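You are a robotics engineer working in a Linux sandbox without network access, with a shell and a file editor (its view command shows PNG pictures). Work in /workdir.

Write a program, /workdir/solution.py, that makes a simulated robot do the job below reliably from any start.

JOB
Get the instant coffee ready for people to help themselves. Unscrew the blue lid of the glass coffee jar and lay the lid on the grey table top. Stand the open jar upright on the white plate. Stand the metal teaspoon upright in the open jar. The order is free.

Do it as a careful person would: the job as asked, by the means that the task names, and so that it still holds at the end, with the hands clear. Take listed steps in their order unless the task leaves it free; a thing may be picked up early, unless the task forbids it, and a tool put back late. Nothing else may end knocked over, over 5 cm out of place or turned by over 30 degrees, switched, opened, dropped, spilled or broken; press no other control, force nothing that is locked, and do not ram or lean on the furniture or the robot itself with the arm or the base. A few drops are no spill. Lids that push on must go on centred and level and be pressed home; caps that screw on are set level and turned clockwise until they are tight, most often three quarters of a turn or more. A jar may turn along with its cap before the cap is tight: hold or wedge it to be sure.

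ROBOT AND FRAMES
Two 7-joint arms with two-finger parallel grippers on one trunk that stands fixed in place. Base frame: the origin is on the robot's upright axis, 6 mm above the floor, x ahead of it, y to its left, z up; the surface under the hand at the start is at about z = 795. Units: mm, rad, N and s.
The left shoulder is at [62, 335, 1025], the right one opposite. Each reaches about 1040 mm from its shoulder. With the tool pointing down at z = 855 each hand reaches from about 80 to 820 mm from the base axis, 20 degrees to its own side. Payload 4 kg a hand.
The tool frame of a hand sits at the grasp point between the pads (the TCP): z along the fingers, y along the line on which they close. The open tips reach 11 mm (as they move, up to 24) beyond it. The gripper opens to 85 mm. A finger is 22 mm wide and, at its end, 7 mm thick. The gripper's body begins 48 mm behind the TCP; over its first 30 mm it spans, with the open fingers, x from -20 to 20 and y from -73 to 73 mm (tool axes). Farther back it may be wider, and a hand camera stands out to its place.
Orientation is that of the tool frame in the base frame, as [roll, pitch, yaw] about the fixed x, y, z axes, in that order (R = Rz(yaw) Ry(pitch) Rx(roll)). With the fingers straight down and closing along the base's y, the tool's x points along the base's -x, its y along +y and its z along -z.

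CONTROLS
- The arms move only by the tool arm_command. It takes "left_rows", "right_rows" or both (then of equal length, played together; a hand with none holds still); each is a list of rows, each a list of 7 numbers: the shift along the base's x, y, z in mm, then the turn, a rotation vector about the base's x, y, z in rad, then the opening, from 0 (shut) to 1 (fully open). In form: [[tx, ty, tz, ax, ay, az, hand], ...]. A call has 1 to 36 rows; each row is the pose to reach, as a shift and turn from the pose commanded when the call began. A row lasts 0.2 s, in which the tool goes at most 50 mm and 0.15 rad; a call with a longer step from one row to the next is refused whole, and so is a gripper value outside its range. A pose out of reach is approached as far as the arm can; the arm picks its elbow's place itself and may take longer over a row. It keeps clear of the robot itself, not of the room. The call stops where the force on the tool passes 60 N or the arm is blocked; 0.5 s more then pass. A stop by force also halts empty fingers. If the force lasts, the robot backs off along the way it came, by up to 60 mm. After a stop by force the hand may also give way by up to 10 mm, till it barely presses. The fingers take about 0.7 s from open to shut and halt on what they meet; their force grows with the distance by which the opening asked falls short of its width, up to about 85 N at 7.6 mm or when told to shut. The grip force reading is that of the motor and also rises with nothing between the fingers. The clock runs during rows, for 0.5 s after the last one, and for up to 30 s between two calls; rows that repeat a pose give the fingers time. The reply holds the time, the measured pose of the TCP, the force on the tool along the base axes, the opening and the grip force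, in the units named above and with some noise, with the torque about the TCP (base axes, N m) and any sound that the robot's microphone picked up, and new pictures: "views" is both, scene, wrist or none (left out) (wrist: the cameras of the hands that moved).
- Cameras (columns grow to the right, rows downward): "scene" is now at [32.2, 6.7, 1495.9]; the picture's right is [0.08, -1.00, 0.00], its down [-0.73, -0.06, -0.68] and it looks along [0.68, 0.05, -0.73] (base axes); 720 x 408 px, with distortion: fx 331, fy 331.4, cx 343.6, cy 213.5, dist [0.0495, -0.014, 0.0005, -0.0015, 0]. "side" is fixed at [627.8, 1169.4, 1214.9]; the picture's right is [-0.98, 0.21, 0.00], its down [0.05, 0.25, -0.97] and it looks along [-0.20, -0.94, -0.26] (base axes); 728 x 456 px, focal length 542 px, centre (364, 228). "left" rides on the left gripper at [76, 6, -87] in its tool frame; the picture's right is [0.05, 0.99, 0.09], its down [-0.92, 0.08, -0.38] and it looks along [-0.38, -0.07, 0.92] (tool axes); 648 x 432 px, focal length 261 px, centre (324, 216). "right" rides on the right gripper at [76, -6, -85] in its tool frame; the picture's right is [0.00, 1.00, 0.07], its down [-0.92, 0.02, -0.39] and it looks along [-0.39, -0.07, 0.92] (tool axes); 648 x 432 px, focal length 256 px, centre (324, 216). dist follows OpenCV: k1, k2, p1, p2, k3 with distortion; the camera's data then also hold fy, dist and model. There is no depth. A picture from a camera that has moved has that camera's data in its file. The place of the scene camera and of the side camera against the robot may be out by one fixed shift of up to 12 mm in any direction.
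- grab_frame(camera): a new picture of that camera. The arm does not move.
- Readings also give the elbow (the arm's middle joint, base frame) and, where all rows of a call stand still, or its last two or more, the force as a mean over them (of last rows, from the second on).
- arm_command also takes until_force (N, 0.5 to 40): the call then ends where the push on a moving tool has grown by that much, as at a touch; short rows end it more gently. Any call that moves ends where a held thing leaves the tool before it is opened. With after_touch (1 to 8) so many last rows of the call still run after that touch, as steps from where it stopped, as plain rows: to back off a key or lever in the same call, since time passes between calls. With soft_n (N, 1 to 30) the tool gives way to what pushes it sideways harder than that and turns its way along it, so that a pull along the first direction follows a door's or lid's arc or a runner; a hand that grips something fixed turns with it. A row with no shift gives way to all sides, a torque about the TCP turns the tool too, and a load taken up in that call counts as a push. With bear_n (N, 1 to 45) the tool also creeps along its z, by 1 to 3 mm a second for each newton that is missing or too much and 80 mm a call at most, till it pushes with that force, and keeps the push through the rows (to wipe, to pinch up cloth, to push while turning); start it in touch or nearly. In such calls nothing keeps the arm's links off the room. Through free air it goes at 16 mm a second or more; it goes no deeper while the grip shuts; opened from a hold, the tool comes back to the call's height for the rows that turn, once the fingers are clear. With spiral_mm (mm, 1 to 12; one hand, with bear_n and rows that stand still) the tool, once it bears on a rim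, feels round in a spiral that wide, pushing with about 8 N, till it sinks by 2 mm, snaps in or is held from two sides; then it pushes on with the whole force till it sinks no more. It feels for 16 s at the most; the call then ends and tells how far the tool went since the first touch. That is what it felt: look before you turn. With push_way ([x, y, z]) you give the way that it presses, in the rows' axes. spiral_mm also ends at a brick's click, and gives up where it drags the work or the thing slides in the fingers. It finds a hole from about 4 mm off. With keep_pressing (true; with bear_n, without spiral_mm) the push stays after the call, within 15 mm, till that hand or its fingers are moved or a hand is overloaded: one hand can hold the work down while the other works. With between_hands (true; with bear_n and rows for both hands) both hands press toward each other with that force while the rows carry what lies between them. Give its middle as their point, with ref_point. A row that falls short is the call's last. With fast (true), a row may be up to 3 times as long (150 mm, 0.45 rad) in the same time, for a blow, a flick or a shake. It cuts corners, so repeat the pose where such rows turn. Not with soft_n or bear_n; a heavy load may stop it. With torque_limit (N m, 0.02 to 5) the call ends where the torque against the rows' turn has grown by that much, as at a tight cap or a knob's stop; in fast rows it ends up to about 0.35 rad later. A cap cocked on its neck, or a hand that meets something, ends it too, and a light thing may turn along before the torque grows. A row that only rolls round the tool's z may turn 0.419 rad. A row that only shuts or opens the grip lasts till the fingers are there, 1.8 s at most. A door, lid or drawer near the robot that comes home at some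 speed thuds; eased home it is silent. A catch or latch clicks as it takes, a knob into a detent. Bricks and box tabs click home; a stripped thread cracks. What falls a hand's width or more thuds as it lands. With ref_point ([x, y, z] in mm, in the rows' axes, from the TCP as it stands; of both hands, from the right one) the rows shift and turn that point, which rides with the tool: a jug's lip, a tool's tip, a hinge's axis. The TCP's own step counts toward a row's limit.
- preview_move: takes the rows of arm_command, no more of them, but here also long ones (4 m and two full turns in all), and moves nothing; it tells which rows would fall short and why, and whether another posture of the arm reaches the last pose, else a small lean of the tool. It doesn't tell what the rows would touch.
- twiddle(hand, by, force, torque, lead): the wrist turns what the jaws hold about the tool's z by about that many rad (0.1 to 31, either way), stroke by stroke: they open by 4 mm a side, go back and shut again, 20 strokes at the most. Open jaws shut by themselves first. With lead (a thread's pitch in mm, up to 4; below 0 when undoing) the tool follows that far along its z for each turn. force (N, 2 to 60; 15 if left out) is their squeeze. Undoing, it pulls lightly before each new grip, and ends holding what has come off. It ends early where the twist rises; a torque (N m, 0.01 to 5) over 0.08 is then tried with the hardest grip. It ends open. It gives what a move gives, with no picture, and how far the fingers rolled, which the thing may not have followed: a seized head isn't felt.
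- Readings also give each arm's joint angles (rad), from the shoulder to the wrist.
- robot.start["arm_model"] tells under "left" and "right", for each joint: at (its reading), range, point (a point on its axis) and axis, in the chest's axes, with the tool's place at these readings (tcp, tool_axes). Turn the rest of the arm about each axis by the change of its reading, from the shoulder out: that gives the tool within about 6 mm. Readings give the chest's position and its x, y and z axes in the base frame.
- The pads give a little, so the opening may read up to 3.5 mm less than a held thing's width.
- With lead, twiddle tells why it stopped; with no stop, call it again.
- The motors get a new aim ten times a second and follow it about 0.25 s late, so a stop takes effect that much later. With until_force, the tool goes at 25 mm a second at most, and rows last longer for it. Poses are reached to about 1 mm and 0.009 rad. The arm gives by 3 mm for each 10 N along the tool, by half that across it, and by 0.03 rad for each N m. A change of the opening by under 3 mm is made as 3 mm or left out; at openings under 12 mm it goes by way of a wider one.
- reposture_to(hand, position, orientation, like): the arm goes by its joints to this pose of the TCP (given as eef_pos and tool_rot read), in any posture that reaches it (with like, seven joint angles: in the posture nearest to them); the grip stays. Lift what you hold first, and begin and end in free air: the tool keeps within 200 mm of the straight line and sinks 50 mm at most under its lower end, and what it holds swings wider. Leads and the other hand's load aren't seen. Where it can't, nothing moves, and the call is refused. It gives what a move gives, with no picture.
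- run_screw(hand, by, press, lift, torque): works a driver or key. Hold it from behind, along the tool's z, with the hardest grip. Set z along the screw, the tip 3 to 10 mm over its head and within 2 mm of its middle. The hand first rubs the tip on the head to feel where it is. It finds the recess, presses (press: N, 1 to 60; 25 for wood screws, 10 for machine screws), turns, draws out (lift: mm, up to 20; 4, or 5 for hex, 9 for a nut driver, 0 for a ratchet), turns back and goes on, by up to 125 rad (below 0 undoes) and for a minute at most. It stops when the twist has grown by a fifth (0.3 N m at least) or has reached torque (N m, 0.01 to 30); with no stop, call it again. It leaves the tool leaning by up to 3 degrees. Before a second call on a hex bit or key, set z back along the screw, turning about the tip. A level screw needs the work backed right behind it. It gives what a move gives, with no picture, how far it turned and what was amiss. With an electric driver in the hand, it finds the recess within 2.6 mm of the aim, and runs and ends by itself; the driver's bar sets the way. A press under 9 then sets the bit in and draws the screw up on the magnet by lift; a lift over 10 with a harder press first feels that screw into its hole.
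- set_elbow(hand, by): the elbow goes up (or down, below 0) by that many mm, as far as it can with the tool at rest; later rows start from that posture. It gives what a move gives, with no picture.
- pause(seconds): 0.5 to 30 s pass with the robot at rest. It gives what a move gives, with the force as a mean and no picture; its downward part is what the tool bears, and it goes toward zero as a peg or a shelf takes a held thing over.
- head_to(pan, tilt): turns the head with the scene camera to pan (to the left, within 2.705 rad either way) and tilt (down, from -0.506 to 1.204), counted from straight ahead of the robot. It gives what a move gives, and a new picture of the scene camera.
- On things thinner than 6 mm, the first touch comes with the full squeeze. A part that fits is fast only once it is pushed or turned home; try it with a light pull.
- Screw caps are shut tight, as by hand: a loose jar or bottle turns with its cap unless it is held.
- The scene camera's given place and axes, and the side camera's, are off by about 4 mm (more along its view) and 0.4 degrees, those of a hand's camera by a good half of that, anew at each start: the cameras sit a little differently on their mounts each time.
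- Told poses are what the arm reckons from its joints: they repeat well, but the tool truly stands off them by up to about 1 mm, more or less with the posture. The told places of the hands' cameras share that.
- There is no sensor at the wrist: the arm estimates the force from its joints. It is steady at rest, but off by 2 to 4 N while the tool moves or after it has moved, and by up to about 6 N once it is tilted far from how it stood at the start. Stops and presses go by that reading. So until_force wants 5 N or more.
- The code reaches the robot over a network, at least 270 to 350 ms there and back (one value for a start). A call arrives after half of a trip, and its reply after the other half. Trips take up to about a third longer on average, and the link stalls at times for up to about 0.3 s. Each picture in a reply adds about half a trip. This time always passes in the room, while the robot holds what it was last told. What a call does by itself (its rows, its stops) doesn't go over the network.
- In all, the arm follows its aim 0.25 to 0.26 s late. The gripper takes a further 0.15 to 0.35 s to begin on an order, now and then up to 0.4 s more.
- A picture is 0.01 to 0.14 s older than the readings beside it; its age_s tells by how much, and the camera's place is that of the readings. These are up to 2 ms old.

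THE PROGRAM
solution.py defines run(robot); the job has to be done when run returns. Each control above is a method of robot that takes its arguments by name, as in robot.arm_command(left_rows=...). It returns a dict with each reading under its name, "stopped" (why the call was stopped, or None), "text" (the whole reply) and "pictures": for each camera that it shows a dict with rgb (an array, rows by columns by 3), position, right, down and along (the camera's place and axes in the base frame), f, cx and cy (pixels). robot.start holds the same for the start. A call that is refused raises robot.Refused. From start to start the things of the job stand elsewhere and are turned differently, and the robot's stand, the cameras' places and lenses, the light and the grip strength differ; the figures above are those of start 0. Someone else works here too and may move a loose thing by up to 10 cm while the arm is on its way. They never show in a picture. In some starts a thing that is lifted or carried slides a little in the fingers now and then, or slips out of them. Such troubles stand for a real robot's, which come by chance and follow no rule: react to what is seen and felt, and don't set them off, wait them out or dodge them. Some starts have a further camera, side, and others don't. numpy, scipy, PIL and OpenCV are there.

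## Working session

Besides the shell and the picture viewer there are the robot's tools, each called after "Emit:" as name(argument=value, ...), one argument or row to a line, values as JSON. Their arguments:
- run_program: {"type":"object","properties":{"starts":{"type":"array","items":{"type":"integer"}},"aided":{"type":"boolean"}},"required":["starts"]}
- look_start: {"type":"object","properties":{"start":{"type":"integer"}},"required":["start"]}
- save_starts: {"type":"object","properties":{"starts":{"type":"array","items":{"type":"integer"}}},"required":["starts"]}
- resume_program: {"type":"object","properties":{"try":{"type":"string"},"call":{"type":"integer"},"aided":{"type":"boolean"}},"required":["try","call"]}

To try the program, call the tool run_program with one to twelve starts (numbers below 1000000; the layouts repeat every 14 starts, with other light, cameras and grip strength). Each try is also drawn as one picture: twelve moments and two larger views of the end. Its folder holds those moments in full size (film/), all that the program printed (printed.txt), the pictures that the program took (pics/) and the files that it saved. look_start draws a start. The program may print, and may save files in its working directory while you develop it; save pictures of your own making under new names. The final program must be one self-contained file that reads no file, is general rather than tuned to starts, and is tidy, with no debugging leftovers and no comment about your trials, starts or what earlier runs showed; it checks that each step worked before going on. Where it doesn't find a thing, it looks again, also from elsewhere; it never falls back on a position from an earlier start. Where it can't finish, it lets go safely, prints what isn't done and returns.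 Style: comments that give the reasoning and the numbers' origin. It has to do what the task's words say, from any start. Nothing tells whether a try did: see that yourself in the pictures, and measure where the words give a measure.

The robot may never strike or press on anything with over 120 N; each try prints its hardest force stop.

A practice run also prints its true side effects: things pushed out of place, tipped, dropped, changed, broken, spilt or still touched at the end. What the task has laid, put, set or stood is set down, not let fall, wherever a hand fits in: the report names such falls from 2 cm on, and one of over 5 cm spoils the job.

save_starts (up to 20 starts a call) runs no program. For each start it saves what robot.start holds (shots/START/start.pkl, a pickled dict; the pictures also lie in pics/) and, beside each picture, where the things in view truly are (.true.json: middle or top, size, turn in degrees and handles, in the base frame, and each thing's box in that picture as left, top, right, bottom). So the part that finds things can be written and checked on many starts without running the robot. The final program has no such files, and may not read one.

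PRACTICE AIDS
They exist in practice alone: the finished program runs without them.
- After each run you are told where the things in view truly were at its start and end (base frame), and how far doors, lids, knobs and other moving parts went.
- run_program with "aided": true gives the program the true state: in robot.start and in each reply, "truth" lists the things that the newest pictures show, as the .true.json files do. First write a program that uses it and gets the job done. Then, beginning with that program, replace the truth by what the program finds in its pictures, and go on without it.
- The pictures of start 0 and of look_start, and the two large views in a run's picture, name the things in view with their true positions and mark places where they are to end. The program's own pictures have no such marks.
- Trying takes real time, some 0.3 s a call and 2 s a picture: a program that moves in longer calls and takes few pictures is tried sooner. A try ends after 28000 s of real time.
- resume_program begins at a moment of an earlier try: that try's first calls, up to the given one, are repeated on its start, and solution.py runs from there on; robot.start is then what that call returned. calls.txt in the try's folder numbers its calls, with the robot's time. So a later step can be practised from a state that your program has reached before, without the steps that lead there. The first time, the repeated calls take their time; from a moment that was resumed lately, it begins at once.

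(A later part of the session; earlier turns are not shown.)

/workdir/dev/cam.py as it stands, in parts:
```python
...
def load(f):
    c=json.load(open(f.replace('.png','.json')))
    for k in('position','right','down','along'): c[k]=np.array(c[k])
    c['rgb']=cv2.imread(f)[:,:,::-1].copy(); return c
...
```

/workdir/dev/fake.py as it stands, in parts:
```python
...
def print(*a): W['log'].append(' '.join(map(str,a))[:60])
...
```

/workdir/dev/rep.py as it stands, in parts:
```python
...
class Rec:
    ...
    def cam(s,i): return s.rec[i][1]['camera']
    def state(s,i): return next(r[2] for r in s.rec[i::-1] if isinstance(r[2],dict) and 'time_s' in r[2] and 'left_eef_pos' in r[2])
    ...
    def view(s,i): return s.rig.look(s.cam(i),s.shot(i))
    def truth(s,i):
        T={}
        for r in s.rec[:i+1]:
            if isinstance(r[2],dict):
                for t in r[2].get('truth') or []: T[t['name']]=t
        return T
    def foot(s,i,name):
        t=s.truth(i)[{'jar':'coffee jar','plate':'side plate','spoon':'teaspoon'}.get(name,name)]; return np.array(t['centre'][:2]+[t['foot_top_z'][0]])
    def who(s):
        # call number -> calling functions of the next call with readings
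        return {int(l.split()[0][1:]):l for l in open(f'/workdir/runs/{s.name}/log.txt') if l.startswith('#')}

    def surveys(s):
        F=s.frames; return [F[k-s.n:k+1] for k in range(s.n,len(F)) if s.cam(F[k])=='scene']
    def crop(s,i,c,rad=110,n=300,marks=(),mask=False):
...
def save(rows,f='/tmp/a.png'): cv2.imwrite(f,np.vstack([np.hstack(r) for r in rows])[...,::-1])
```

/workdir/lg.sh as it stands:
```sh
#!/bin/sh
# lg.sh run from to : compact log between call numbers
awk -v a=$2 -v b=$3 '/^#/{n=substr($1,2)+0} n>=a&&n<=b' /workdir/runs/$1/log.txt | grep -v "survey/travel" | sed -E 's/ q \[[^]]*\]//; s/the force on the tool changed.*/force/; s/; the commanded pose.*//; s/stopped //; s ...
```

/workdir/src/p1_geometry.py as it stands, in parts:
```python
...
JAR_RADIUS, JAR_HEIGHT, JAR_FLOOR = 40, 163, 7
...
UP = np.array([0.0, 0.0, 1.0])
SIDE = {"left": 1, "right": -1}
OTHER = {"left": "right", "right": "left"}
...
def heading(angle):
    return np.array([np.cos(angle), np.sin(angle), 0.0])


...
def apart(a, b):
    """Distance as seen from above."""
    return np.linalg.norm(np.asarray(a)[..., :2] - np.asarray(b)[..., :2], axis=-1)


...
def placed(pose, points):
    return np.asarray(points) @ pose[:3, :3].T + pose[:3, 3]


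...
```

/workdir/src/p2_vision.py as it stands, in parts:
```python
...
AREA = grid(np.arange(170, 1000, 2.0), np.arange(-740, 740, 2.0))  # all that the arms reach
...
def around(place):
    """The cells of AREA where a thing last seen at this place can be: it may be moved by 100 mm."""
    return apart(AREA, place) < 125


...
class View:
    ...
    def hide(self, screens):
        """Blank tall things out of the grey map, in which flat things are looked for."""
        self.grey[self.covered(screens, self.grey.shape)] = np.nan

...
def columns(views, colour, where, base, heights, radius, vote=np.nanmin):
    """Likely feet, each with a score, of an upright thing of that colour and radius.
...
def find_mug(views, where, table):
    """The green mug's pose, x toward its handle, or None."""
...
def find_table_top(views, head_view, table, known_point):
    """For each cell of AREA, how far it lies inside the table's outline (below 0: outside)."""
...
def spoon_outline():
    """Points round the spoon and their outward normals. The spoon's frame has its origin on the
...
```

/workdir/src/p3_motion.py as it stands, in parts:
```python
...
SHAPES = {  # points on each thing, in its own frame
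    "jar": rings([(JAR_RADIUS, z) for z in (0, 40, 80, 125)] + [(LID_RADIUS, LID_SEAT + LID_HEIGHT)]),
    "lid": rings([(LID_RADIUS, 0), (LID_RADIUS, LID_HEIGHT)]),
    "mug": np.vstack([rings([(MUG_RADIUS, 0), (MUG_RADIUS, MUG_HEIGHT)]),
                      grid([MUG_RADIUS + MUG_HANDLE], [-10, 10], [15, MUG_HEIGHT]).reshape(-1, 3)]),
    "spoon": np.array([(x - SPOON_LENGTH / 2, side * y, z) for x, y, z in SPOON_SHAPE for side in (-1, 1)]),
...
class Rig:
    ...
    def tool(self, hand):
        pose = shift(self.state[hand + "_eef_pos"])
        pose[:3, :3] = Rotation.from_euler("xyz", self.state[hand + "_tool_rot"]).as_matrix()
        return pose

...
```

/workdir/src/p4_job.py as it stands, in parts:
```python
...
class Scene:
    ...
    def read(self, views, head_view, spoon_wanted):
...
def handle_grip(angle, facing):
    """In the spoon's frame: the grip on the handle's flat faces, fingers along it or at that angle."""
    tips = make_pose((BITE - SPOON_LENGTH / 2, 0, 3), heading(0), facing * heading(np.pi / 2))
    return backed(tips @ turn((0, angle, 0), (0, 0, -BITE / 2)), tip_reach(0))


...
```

```bash
cd /workdir && cat > sv.py <<'E'
import sys,re
for r in sys.argv[1:]:
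    print('==',r); n=0; buf=[]; who=''
    for l in open(f'/workdir/runs/{r}/log.txt'):
        l=re.sub(r' +',' ',l.strip()).replace('[ ','[').replace(' ]',']')
        if l.startswith('#'):
            if buf: print(n,' FAIL',who,'|',*dict.fromkeys(buf)); buf=[]
            n=l.split()[0]
            if ' t' in l[:8]: who=l.split()[2].split('/')[-2:][0]
            if 'left the tool' in l: print(n,'SLIP',l.split()[2])
        elif l.startswith('rim'): buf.append('rim=%s'%l.split()[-1])
        elif l.startswith('lid '): buf.append('lid=%s/%s'%tuple(l.split()[-2:]))
        elif l.startswith('jar ') and float(l.split()[-2])>.3: buf.append('jar=%s/%s'%tuple(l.split()[-2:]))
        elif l.startswith('spoons'): buf.append('sp='+','.join(re.findall(r'(-?\d\.\d\d)\)',l)[:2]))
        elif l.startswith('clear'): buf.append('clear='+','.join(re.findall(r'(-?\d\.\d\d)\)',l)[:2]))
        elif l.startswith('held at'): print(n,' ',l,*buf); buf=[]
        elif l.startswith('held'): buf.append('held='+','.join(re.findall(r'(-?\d\.\d\d)\)',l)))
        elif l.startswith(('SURVEY','CLOSE')):
            e=re.sub(r'\[[^]]*\] err ','',l); e=re.sub(r'mug \[.*?\]','mug',e); e=re.sub(r'(-?\d+)\.\d*',r'\1',e).replace('dyaw ','@')
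            print(n,e.replace('SURVEY z','S').replace('CLOSE',' C'),'|',' '.join(dict.fromkeys(buf)).replace('0.','.')); buf=[]
        elif l.startswith('plan_jar'): print(n,l)
E
python sv.py 017_start{28,29,30,31,32,33,20,25}
```

```text
== 017_start28
#20 S 794 jar [1 0 0]; lid [1 0 -0]; plate [2 -1 0]; spoon [0 -0 0] @-1; mug @2; | rim=.93 lid=.94/.86 sp=.44,.31
#20 plan_jar left -0.97 ([570. 80. 794.5] [696. 360. 800.5])
#22  C jar [0 2 0] | jar=.49/.43
#24  FAIL take_jar | jar=0.43/0.48
#43 S 794 jar [1 0 0]; lid [1 0 -1]; plate [2 -1 0]; spoon [0 0 0] @-1; mug @2; | rim=.92 lid=.94/.87 sp=.46,.31
#43 plan_jar left -0.97 ([470. 180. 794.5] [696. 360. 800.5])
#45  C jar [0 2 0] | jar=.49/.43
#47  FAIL take_jar | jar=0.39/0.48
#54  C lid [0 -0 -1] | lid=1.04/.92
#73  C plate [0 -1 0] | rim=.75
#96 S 794 jar [-0 -1 -0]; lid [1 0 -0]; plate [2 -1 0]; spoon [0 0 0] @-2; mug @2; | rim=.85 lid=1.12/.92 jar=.63/.20 jar=.39/.11 sp=.43,.33
#98  C spoon [-2 4 0] @4 | sp=.51,.24
#119   held at [679.5 361.4 1071.] was [685.8 361.7 1062.7] held=0.00,0.00,0.02,0.02,0.10,0.02,0.01,0.00,0.01
#120  C jar [-5 0 -0] | jar=.60/.78
#123  FAIL lower_spoon | jar=0.38/0.38
#144 S 794 jar [-1 2 -0]; lid [1 0 -0]; plate [2 -1 0]; spoon None; mug @2; | rim=.86 lid=1.09/.85 jar=.39/.11 clear=.47,.10
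#147  FAIL watch | held=0.01,0.01,0.02,0.01,0.06,0.03,0.02,0.01,0.01
#149  FAIL watch | held=0.00,0.00,0.02,0.02,0.07,0.03,0.01,0.00,0.01
#151  FAIL watch | held=0.00,0.00,0.02,0.03,0.09,0.03,0.01,0.01,0.01
#152  FAIL watch | jar=0.45/0.42
#155  FAIL lower_spoon | jar=0.35/0.37
#178 S 794 jar [3 2 -0]; lid [1 0 -0]; plate [2 -1 0]; spoon None; mug @2; | rim=.86 lid=1.12/.92 jar=.39/.11 clear=.50,.10
== 017_start29
#20 S 804 jar [1 -0 1]; lid [2 -0 0]; plate [4 -1 1]; spoon [1 -0 1] @0; mug @-6; | rim=.89 lid=.95/.86 sp=.92,.42
#20 plan_jar left -1.24 ([510. 140. 804.] [640. 338. 810.])
#22  C jar [-2 0 1] | jar=.73/.36
#24  C jar [-2 0 1] | jar=.67/.39
#31  C lid [0 0 0] | lid=1.09/.94
#47  C plate [0 -1 1] | rim=.82
#70 S 804 jar [2 -1 1]; lid [2 -0 1]; plate [4 -1 1]; spoon [1 -0 1] @1; mug @-6; | rim=.85 lid=1.18/.89 jar=.69/.22 sp=.84,.42
#72  C spoon [0 -0 1] @1 | sp=1.48,.30
#92   held at [647. 334.6 1078.4] was [646.2 334.6 1072.3] held=0.01,0.00,0.02,0.03,0.15,0.03,0.02,0.01,0.01
#93  C jar [1 0 1] | jar=.59/.74
#96  FAIL lower_spoon | jar=0.52/0.41
#117 S 804 jar [1 -3 1]; lid [3 -0 0]; plate [4 -1 1]; spoon None; mug @-6; | rim=.85 lid=1.17/.89 jar=.39/.05 clear=.47,.11
#120   held at [644.9 333.5 1073.5] was [644.9 333.5 1072.8] held=0.01,0.01,0.01,0.04,0.16,0.03,0.01,0.01,0.01
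#121  C jar [-10 0 1] | jar=.51/.48
#144 S 804 jar [1 -3 1]; lid [3 -0 0]; plate [4 -1 1]; spoon None; mug @-6; | rim=.85 lid=1.18/.90 jar=.39/.04 clear=.48,.11
#147   held at [644.9 333.1 1071.5] was [645.2 333.1 1073.] held=0.00,0.01,0.02,0.03,0.16,0.03,0.01,0.01,0.01
#148  C jar [-10 -1 1] | jar=.47/.47
#151  C jar [-16 -1 1] | jar=.53/.46
#174 S 804 jar [2 2 1]; lid [3 -0 1]; plate [4 -1 1]; spoon None; mug @-6; | rim=.87 lid=1.18/.89 jar=.38/.04 clear=.49,.10
== 017_start30
#20 S 807 jar [1 0 -0]; lid [1 0 0]; plate [1 -1 -0]; spoon [0 0 -0] @-0; mug @7; | rim=.92 lid=.93/.85 sp=.91,.40
#20 plan_jar left -1.14 ([590. 40. 807.5] [710. 256. 813.5])
#23  C jar [-1 -0 -0] | jar=.74/.36 jar=.74/.33
#25  C jar [0 -3 -0] | jar=.70/.40
#32  C lid [1 1 0] | lid=1.02/.93
#48  C plate [1 1 -0] | rim=.82
#70 S 807 jar [1 -1 -0]; lid [1 0 -0]; plate [1 -1 -0]; spoon [0 -0 -0] @-1; mug @7; | rim=.87 lid=1.16/.89 jar=.62/.20 jar=.36/.03 sp=.94,.36
#72  C spoon [-0 -0 -0] @-0 | sp=1.31,.25
#93   held at [697. 264.9 1077.8] was [697.8 264.8 1074.9] held=0.02,0.00,0.02,0.06,0.11,0.04,0.01,0.01,0.02
#94  C jar [1 -0 -0] | jar=.68/.75 jar=.58/.03
#97  C jar [-12 -0 -0] | jar=.50/.43
#121 S 807 jar [-1 0 -0]; lid [1 0 -0]; plate [1 -1 -0]; spoon None; mug @7; | rim=.89 lid=1.16/.89 jar=.33/.03 jar=.36/.03 clear=.41,.15
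== 017_start31
#20 S 803 jar [-0 0 2]; lid [-0 0 1]; plate [-1 2 2]; spoon [0 1 2] @-1; mug @165; | rim=.97 lid=.93/.90 sp=.96,.36
#20 plan_jar right 1.50 ([324. -134. 809.5] [324. -134. 809.5])
#22  C jar [0 9 2] | jar=.58/.59
#24  C jar [0 8 2] | jar=.52/.56
#30  C plate [-1 0 2] | rim=.84
#33  C lid [-0 0 1] | lid=.98/.93
#66 S 803 jar [-2 2 2]; lid [-0 -0 3]; plate [-1 2 2]; spoon [0 0 2] @-0; mug @165; | rim=.88 lid=1.07/.91 jar=.47/.27 sp=.99,.35
#68  C spoon [-1 -0 2] @-0 | sp=.95,.20
#90   held at [327.5 -143.4 1071.9] was [328.2 -142.9 1072.6] held=0.00,0.02,0.01,0.03,0.19,0.03,0.01,0.01,0.01
#91  FAIL watch | jar=0.39/0.54
#111 S 803 jar [-2 1 2]; lid [-0 -0 2]; plate [1 2 2]; spoon None; mug @175; | rim=.82 lid=1.09/.90 jar=.51/.24 jar=.39/.04
#114   held at [328.1 -143.7 1074.4] was [327.5 -144.1 1072.2] held=0.00,0.01,0.01,0.07,0.17,0.03,0.01,0.01,0.01
#115  FAIL watch | jar=0.39/0.54
#141 S 803 jar [3 5 2]; lid [-0 -0 3]; plate [-1 2 2]; spoon None; mug @-65; | rim=.88 lid=1.08/.91 clear=.66,.17
== 017_start32
#20 S 806 jar [1 -0 -1]; lid [1 -0 -2]; plate [-1 -1 -1]; spoon [0 1 -1] @1; mug @-95; | rim=.90 lid=.95/.87 sp=.74,.34
#20 plan_jar right 0.98 ([662. 180. 812.5] [662. 180. 812.5])
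#23  FAIL take_jar | jar=0.44/0.35
#42 S 806 jar [1 -0 -1]; lid [1 -0 -2]; plate [-1 -1 -1]; spoon [1 1 -1] @1; mug @-95; | rim=.90 lid=.96/.87 sp=.74,.29
#42 plan_jar right 0.98 ([662. 180. 812.5] [662. 180. 812.5])
#45  FAIL take_jar | jar=0.43/0.35
#47  FAIL take_jar | jar=0.43/0.43
#53  C plate [-1 -1 -1] | rim=.70
#56  C lid [-0 -0 -2] | lid=.92/.92
#88 S 806 jar [1 0 -1]; lid [0 -0 -0]; plate [1 -1 -1]; spoon [0 0 -1] @1; mug @-95; | rim=.76 lid=1.11/.91 jar=.60/.21 sp=.75,.31
#90  C spoon [0 -0 -1] @1 | sp=1.14,.28
#111  FAIL watch | held=0.01,0.03,0.02,0.02,0.10,0.02,0.02,0.02,0.01
#113   held at [655.1 187.6 1074.9] was [655.1 187.6 1074.9] held=0.03,0.02,0.02,0.02,0.11,0.02,0.02,0.02,0.02
#114  C jar [-2 1 -1] | jar=.61/.75
#117  C jar [-15 3 -1] | jar=.49/.47
#141 S 806 jar [4 -4 -1]; lid [0 -0 -0]; plate [1 -1 -1]; spoon None; mug @-95; | rim=.79 lid=1.11/.91 clear=.39,.11
== 017_start33
#20 S 798 jar [1 0 -0]; lid [1 0 -1]; plate [2 1 -0]; spoon [2 2 -0] @1; mug @-1; | rim=.98 lid=.91/.91 sp=1.20,.36
#20 plan_jar right 1.67 ([437.8 226.5 798.5] [432. -224. 804.5])
#22  C jar [0 0 -0] | jar=.56/.47
#24  C jar [1 -1 -0] | jar=.56/.49
#28  C lid [0 0 -1] | lid=.97/.93
#45  C plate [0 -1 -0] | rim=.87
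#68 S 798 jar [1 1 -0]; lid [2 1 0]; plate [2 1 -0]; spoon [2 2 -0] @1; mug @-1; | rim=.88 lid=1.13/.89 jar=.66/.46 jar=.39/.23 sp=1.31,.35
#70  C spoon [1 -0 -0] @1 | sp=.75,.14
#89   held at [436.4 -229.6 1072.6] was [436.1 -229.7 1067.4] held=0.03,0.03,0.02,0.10,0.13,0.03,0.01,0.01,0.01
#90  C jar [1 1 -0] | jar=.52/.67
#93  FAIL lower_spoon | jar=0.47/0.33
#114 S 798 jar [0 -2 -0]; lid [2 1 0]; plate [2 1 -0]; spoon None; mug @-1; | rim=.84 lid=1.13/.90 jar=.40/.24 jar=.33/.04 clear=.44,.22
#117   held at [442.5 -231.2 1059.8] was [435.6 -233.2 1067.7] held=0.02,0.03,0.02,0.11,0.11,0.02,0.01,0.01,0.01
#118  FAIL watch | jar=0.41/0.36 jar=0.33/0.03
#121  FAIL lower_spoon | jar=0.47/0.31
#144 S 798 jar [0 -2 -0]; lid [3 1 0]; plate [2 1 -0]; spoon None; mug @-1; | rim=.89 lid=1.13/.90 jar=.39/.24 jar=.31/.09 clear=.59,.21
== 017_start20
#20 S 804 jar [1 1 -2]; lid [1 1 -1]; plate [2 3 -2]; spoon [0 -1 -2] @0; mug @36; | rim=.95 lid=.92/.83 sp=.58,.36
#20 plan_jar left -1.00 ([610. 20. 804.5] [750. 314. 810.5])
#22  C jar [1 -1 -2] | jar=.70/.31 jar=.71/.30
#24  C jar [0 -0 -2] | jar=.67/.37
#31  C lid [-0 -0 -1] | lid=.92/.92
#47  C plate [2 3 -2] | rim=.77
#70 S 804 jar [1 2 -3]; lid [2 0 -2]; plate [2 3 -2]; spoon [1 -0 -2] @1; mug @-174; | rim=.85 lid=1.08/.89 jar=.64/.31 jar=.42/.05 sp=.59,.32
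#72  C spoon [-1 -2 -2] @0 | sp=1.27,.24
#80 SLIP serve_spoon/pick_spoon/move
#100 S 804 jar [0 2 -3]; lid [2 0 -2]; plate [2 3 -2]; spoon [1 -0 -3] @1; mug @-164; | rim=.85 lid=1.08/.89 jar=.65/.30 jar=.42/.05 sp=.73,.38
#102  C spoon [-1 -3 -3] @-0 | sp=1.16,.19
#124   held at [725.1 323.1 1066.6] was [730.2 323.1 1072.2] held=0.00,0.01,0.03,0.13,0.13,0.03,0.01,0.01,0.01
#125  C jar [-0 1 -3] | jar=.80/.76
#128  FAIL lower_spoon | jar=0.42/0.44
#149 S 804 jar [-2 1 -3]; lid [2 0 -2]; plate [2 3 -2]; spoon None; mug @-174; | rim=.83 lid=1.08/.89 jar=.38/.07 jar=.41/.06 clear=.41,.17
#152   held at [727.6 322.1 1070.2] was [732.6 322. 1071.9] held=0.01,0.01,0.02,0.12,0.12,0.02,0.02,0.01,0.01
#153  FAIL watch | jar=0.42/0.51
#156  FAIL lower_spoon | jar=0.44/0.47
#179 S 804 jar [2 1 -3]; lid [2 0 -2]; plate [2 3 -2]; spoon None; mug @36; | rim=.84 lid=1.08/.89 jar=.41/.05 jar=.39/.04 jar=.38/.04 clear=.46,.17
== 017_start25
#20 S 795 jar [1 0 -0]; lid [1 0 -1]; plate [1 0 -0]; spoon [0 0 -0] @0; mug @1; | rim=.96 lid=.99/.85 sp=.71,.60
#20 plan_jar left -1.11 ([590. 40. 795.5] [628. 460. 801.5])
#22  C jar [-1 2 -0] | jar=.68/.43 jar=.37/.09
#24  C jar [-1 1 -0] | jar=.66/.47
#31  C lid [-0 -2 -5] | lid=.90/.90
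#51  C plate [1 -2 -0] | rim=.75
#74 S 795 jar [0 -0 -1]; lid [0 -0 -1]; plate [1 0 -0]; spoon [0 0 -0] @0; mug @1; | rim=.90 lid=1.16/.89 jar=.62/.32 sp=.78,.59
#77  C spoon [-0 0 -0] @0 | sp=1.34,.31
#97   held at [622.5 462.9 1063.9] was [624.3 463.3 1064.8] held=-0.00,0.00,0.03,0.11,0.11,0.02,0.02,0.02,0.01
#98  C jar [-6 -1 -1] | jar=.51/.74
#101  FAIL lower_spoon | jar=0.43/0.38
#106 SLIP survey/travel
#126 S 795 jar [0 4 -1]; lid [0 -0 -1]; plate [1 0 -0]; spoon [5 -6 14] @1; mug @1; | rim=.89 lid=1.16/.90 jar=.34/.06 clear=.54,.05 sp=.60,.57
#128  C spoon [0 1 14] @7 | sp=.75,.32
#156 S 795 jar [0 4 -1]; lid [0 -0 -1]; plate [1 0 -0]; spoon [3 -2 14] @2; mug @1; | rim=.88 lid=1.16/.90 jar=.34/.06 clear=.54,.05 sp=.68,.59
#158  C spoon [2 3 14] @1 | sp=.58,.30
#186 S 795 jar [0 4 -1]; lid [0 -0 -1]; plate [1 0 -0]; spoon [2 0 2] @-0; mug @1; | rim=.89 lid=1.16/.90 jar=.33/.07 clear=.54,.05 sp=1.19,.59
#189  C spoon [-1 -2 2] @-1 | sp=1.03,.20
#217 S 795 jar [0 4 -1]; lid [0 -0 -1]; plate [1 0 -0]; spoon [-0 1 2] @-2; mug @1; | rim=.88 lid=1.16/.90 jar=.34/.06 clear=.54,.05 sp=1.16,.57
#219  C spoon [1 0 2] @2 | sp=.99,.22
#247 S 795 jar [0 4 -1]; lid [0 -0 -1]; plate [1 0 -0]; spoon [2 0 2] @-0; mug @1; | rim=.88 lid=1.16/.90 jar=.34/.06 clear=.54,.05 sp=1.29,.62
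#249  C spoon [0 0 2] @3 | sp=1.16,.22
#277 S 795 jar [-4 0 -1]; lid [0 -0 -1]; plate [1 0 -0]; spoon [0 -0 2] @-2; mug @1; | rim=.89 lid=1.16/.90 jar=.34/.07 clear=.53,.05 sp=.96,.59
#294 S 795 jar [0 4 -1]; lid [0 -0 -0]; plate [1 0 -0]; spoon [1 0 2] @-2; mug @1; | rim=.89 lid=1.16/.90 jar=.34/.06 clear=.54,.05 sp=1.09,.54
#311 S 795 jar [0 0 -1]; lid [0 -1 -1]; plate [1 0 -0]; spoon [1 0 2] @-2; mug @1; | rim=.89 lid=1.16/.90 jar=.34/.06 clear=.55,.05 sp=1.12,.63
#328 S 795 jar [0 4 -1]; lid [0 -0 -1]; plate [1 0 -0]; spoon [1 -0 2] @-2; mug @1; | rim=.89 lid=1.16/.89 jar=.34/.06 clear=.54,.05 sp=1.00,.62
```

```bash
cd /workdir && ./lg.sh 017_start25 101 260 170 | grep -v "^#[0-9]* pic " | grep -v "^jar \[\|^mug \[\|^rim\|^lid \[\|^clear\|SURVEY\|clear_hands\|^spoons"; cat > /tmp/t.py <<'E'
exec(open('/workdir/dev/rep.py').read())
R=Rec('017_start25'); r1=[R.crop(i,R.foot(i,'spoon')*(1,1,0)+800*UP,90,320) for i in (128,158,189,219,249)]
R=Rec('017_start28'); r2=[R.crop(i,R.foot(i,'jar')+80*UP,100,320) for i in (22,24,120,123)]+[R.crop(98,R.foot(98,'spoon'),90,320)]
save([r1,r2])
E
python /tmp/t.py
```

```text
#102 t313 stand_spoon/move L [619.6 462.8 1133.4] F [-3.5 -2. -0.8] w 2.80 38.40 
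 TRUTH teaspoon (622 457 1064) 1 90
 TRUTH teaspoon (520 442 1132) -2 90
 TRUTH teaspoon (245 230 802) -34 151
#127 t376 reach_spoon/close_in/travel R [258.8 219.5 912.6] F [0.3 -1.4 1.6] w 85.20 0.20 
CLOSE spoon [245.5 231.3 795.5] err [0.5 1.3 14.5] dyaw 7
#129 t380 pick_spoon/grip R [259.2 219.3 912.8] F [0.3 -1.4 1.6] w 22 0 
#130 t390 pick_spoon/travel R [255.7 227.6 912.6] F [-1.2 -2.1 1.6] w 22 0.10 
#131 t391 pick_spoon/move R [257. 226.5 860.5] F [-0.5 -0.8 0.9] w 22 0.10 
#132 t393 pick_spoon/move R [256.1 226.6 842. ] F [-1.3 -1.3 1.7] w 22 0.10 
#133 t396 pick_spoon/feel/move R [257. 227.2 823.5] F [-0.5 -0.5 1.4] w 22 0 STOP in row 13 (right hand): force
#134 t397 pick_spoon/move R [256.3 226.7 825.7] F [0.1 -2. 0.3] w 22 0.10 
#135 t399 pick_spoon/take/grip R [256.5 226.8 825.8] F [0.1 -2. 0.3] w 0 35.30 
 TRUTH teaspoon (245 230 802) -32 156
 TRUTH teaspoon (244 229 802) -32 151
#157 t457 reach_spoon/close_in/travel R [245.7 228.8 913. ] F [0.7 -1.3 0.6] w 85.20 0 
CLOSE spoon [246.5 232.9 795.5] err [2.5 3.9 14.5] dyaw 1
#159 t461 pick_spoon/grip R [245.8 228.7 912.9] F [0.8 -1.4 0.7] w 21.60 0.10 
#160 t462 pick_spoon/travel R [256.6 228.9 913.5] F [-0.3 -1.3 2.5] w 21.60 0.10 
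#161 t464 pick_spoon/move R [257.6 227.1 860. ] F [0.4 0.2 1.4] w 21.60 0 
#162 t465 pick_spoon/move R [256.8 227.5 842.3] F [-1.7 -0.5 2.6] w 21.60 0 
#163 t469 pick_spoon/feel/move R [257.4 228.7 823.2] F [-0.4 -1.8 2.2] w 21.60 0.10 STOP in row 13 (right hand): force
#164 t470 pick_spoon/move R [256.1 228.3 825.3] F [-0.9 -1.7 1.7] w 21.60 0.10 
#165 t472 pick_spoon/take/grip R [257.3 228.1 825.5] F [-0.5 -1.3 1.6] w 0 34.30 
 TRUTH teaspoon (246 231 804) -24 177
#187 t524 pick_spoon/reach_spoon/travel L [490.5 448. 1194.9] F [-0.6 -1.3 -0.8] w 85.20 0 
#188 t530 reach_spoon/close_in/travel R [257.5 227.6 912.9] F [1.1 -2.7 1.8] w 85.20 0 
CLOSE spoon [244.9 228.5 795.5] err [-1.1 -2.5 2.5] dyaw -1
#190 t534 pick_spoon/grip R [257.6 227.4 912.7] F [1.1 -2.6 1.9] w 22 0 
#191 t535 pick_spoon/travel R [254.7 224.9 912.3] F [-0.2 -1.5 1.1] w 22 0 
#192 t537 pick_spoon/move R [255.3 224. 859.9] F [-1.4 -1.6 1.9] w 22 0.10 
#193 t539 pick_spoon/move R [256. 224. 842.4] F [-0.7 -1.2 0.8] w 22 0 
#194 t542 pick_spoon/feel/move R [256.9 224.3 823.2] F [0.1 -1. 2.9] w 22 0.10 STOP in row 13 (right hand): force
#195 t543 pick_spoon/move R [256.5 224.2 825.5] F [1. -1.3 1.4] w 22 0.10 
#196 t545 pick_spoon/take/grip R [256.5 224.2 825.3] F [0.9 -1.4 1.4] w 0 34.20 
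#218 t602 reach_spoon/close_in/travel R [254.8 225.3 911.1] F [-2.7 -1.8 1.7] w 85.20 0 
CLOSE spoon [246. 228. 795.5] err [1. 0. 2.5] dyaw 2
#220 t607 pick_spoon/grip R [255. 225.2 911.5] F [-2.6 -1.7 1.8] w 22.40 0 
#221 t608 pick_spoon/travel R [256.7 225.2 911.4] F [-0.3 -1. 1.5] w 22.40 0 
#222 t610 pick_spoon/move R [256.9 223.5 859.3] F [-0.2 -1.6 1.2] w 22.40 0.10 
#223 t611 pick_spoon/move R [257.2 224.2 841.7] F [-0.5 -1. 2. ] w 22.40 0.10 
#224 t615 pick_spoon/feel/move R [257.8 224.3 822.5] F [-1.2 -1.7 1.9] w 22.40 0 STOP in row 14 (right hand): force
#225 t616 pick_spoon/move R [258.1 224.2 825. ] F [-0.3 -2. 1.5] w 22.40 0.10 
#226 t618 pick_spoon/take/grip R [258. 224.2 825.1] F [-0.2 -2.1 1.7] w 0 31.40 
 TRUTH teaspoon (246 231 805) -26 176
 TRUTH teaspoon (247 237 802) -25 174
 TRUTH teaspoon (248 236 805) -26 176
#248 t674 reach_spoon/close_in/travel R [260. 232.4 911.5] F [-0.9 -1.3 0.6] w 84.80 0.10 
CLOSE spoon [248.3 236.7 795.5] err [0.3 0.7 2.5] dyaw 3
#250 t678 pick_spoon/grip R [260.4 232.4 912. ] F [-0.9 -1.3 0.7] w 22.40 0 
#251 t679 pick_spoon/travel R [258.9 233.1 912.8] F [-0.2 -2.5 1.8] w 22.40 0.10 
#252 t681 pick_spoon/move R [259.4 232.3 858.5] F [-0.7 -0.9 3.3] w 22.40 0.10 
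#253 t682 pick_spoon/move R [258.9 232.3 841.7] F [-1.1 -1.3 1. ] w 22.40 0.10 
#254 t686 pick_spoon/feel/move R [259.2 233.2 822.8] F [-0.5 -2.9 2.8] w 22.40 0.10 STOP in row 13 (right hand): force
#255 t687 pick_spoon/move R [259.6 232.8 825.1] F [-0.2 -2.6 1.3] w 22.40 0.20 
#256 t689 pick_spoon/take/grip R [259.4 231.9 824.8] F [0.2 -1.7 1.6] w 0 34.10 
 TRUTH teaspoon (248 239 801) -12 173
 TRUTH teaspoon (249 239 805) -12 176
```

View /tmp/a.png

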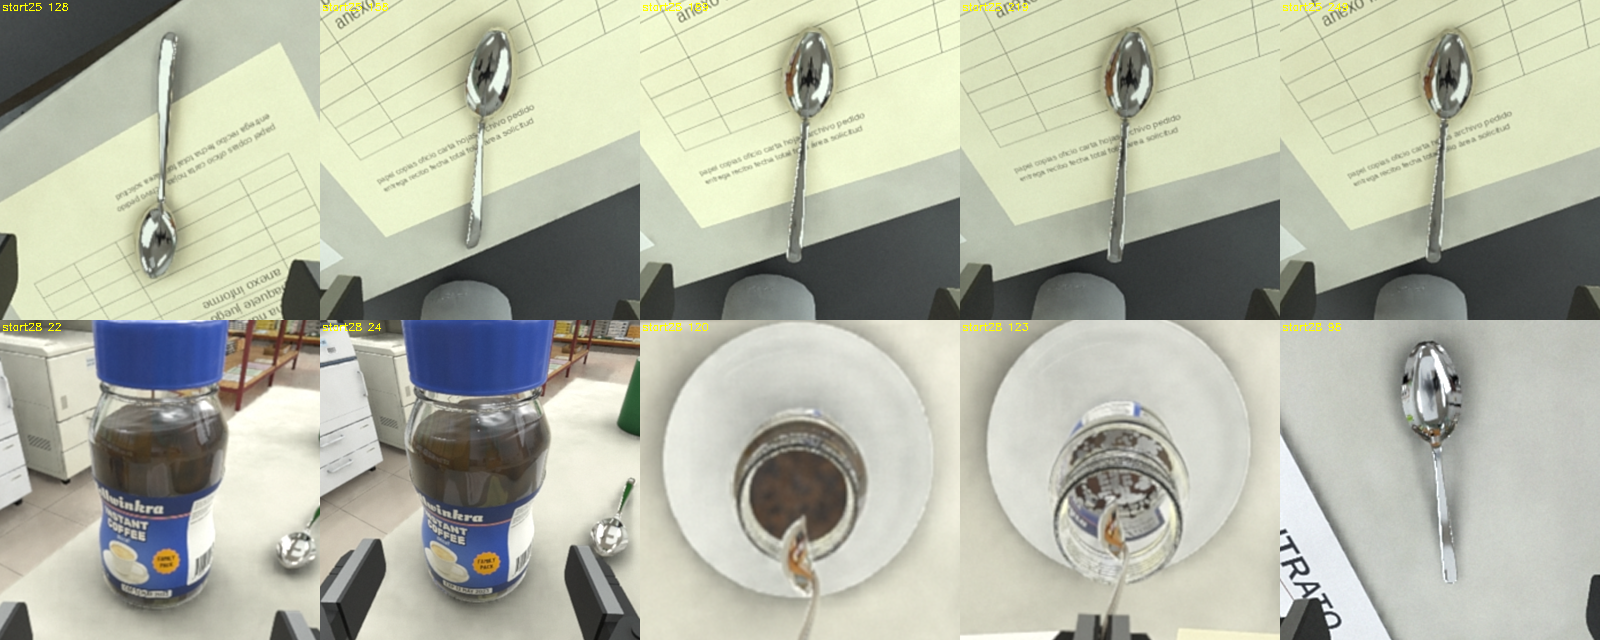

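```bash
cd /workdir && cat > dev/mkset.py <<'E'
exec(open('/workdir/dev/rep.py').read())
def slim(v):
    for k in ('light','blue','green','coffee_or_label','busy'): delattr(v,k)
    v.grey=v.grey.astype(np.float16); return v
def tspoon(R,i):
    t=R.truth(i)['teaspoon']; return np.array(t['centre']),np.radians(t['yaw']),t['tilt']
os.makedirs('/workdir/dev/set',exist_ok=True)
for name in sys.argv[1:]:
    R=Rec(name); W=R.who(); D=[]; L=open(f'/workdir/runs/{name}/log.txt').read().split('\n')
    z=float(next(l for l in L if l.startswith('SURVEY')).split()[2]); ins=None; seen=[]
    for S in R.surveys():
        i=S[-1]; t=tspoon(R,i); key=tuple(np.round(t[0]/30)) if t[0][2]<z+40 else 0
        if key in seen or name<'017': continue
        seen.append(key); V=[R.view(k) for k in S]; H=V.pop()
        if ins is None: ins=find_table_top(V,H,z,480*heading(0))>10
        mug=find_mug(V+[H],ins,z)
        for v in V: v.hide([SHAPES[n]+R.foot(i,n) for n in ('jar','lid')]+[placed(mug,SHAPES['mug'])])
        D.append(dict(kind='S',name=name,i=i,V=[slim(v) for v in V],where=ins,z=z,t=t))
    for i in R.frames:
        w=W.get(i-1,'')
        if '_spoon/close_in' in w and 'stand_spoon' not in w:
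            D.append(dict(kind='C',name=name,i=i,V=[slim(R.view(i))],where=apart(AREA,R.rig.tool(R.cam(i))[:3,3])<160,z=z,t=tspoon(R,i)))
        if 'sight_spoon' in w:
            v=R.view(i); h=OTHER[R.cam(i)]; k=max(k for k in W if k<i and 'pass_spoon/take' in W[k]); T=R.rig.tool(h)
            R.rig.state=R.state(k); a=np.arcsin(np.clip(R.rig.tool(h)[:3,2]@R.rig.tool(OTHER[h])[:3,1],-1,1))
            g=min((T@np.linalg.inv(handle_grip(b,SIDE[h])) for b in (0,.1,.2,.3,.4)),key=lambda g:np.linalg.norm(placed(g,(0,0,7))-tspoon(R,i)[0]))
            D.append(dict(kind='H',name=name,i=i,V=[slim(v)],g=g,t=tspoon(R,i)))
        if 'lower_spoon' in w:
            v=R.view(i); J=R.foot(i,'jar')
            print(name,i,[f'{(f-J)[:2]} {s:.2f}' for f,s in columns([v],'busy',around(J),z+6,(20,50,80,110,140),JAR_RADIUS)[:2]])
    pickle.dump(D,open(f'/workdir/dev/set/{name}.pkl','wb'))
E
python dev/mkset.py 017_start{28,29,30,31} 016_start{20,22,23} > /tmp/o1 2>&1 & python dev/mkset.py 017_start{32,33,20,25} 016_start{24,26,27} 013_start3 > /tmp/o2 2>&1; wait; cat /tmp/o1 /tmp/o2; du -sh dev/set
cat > /tmp/t.py <<'E'
exec(open('/workdir/dev/rep.py').read())
cells=[]
for f in sorted(glob.glob('/workdir/dev/set/017*')):
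    D=[d for d in pickle.load(open(f,'rb')) if d['kind']=='H'][:2]; R=Rec(D[0]['name'])
    for d in D: cells.append(R.crop(d['i'],d['g'][:3,3],90,320,[(placed(d['g'],spoon_outline()[0][::3]),(255,0,0))],mask=True))
cells+=[cells[0]*0]*(-len(cells)%5)
save([cells[k:k+5] for k in range(0,len(cells),5)])
E
python /tmp/t.py
```

```text
017_start28 123 ['[-1. -2.] 0.66', '[ -25. -122.] 0.03']
017_start28 155 ['[-1. -2.] 0.66', '[ -25. -122.] 0.03']
017_start29 96 ['[1. 1.] 0.68']
017_start29 124 ['[1. 1.] 0.69']
017_start29 151 ['[1. 1.] 0.68']
017_start30 97 ['[3. 0.] 0.70', '[ 95. -76.] 0.03']
017_start31 118 ['[-1.  1.] 0.65', '[-65. 105.] 0.11']
017_start32 117 ['[0. 0.] 0.70', '[-24. 120.] 0.14']
017_start33 93 ['[0. 2.] 0.66', '[120.  22.] 0.04']
017_start33 121 ['[0. 2.] 0.65', '[120.  18.] 0.04']
017_start20 128 ['[2. 1.] 0.70']
017_start20 156 ['[2. 1.] 0.67']
017_start25 101 ['[0. 0.] 0.70', '[120. -12.] 0.04']
104M	dev/set
```

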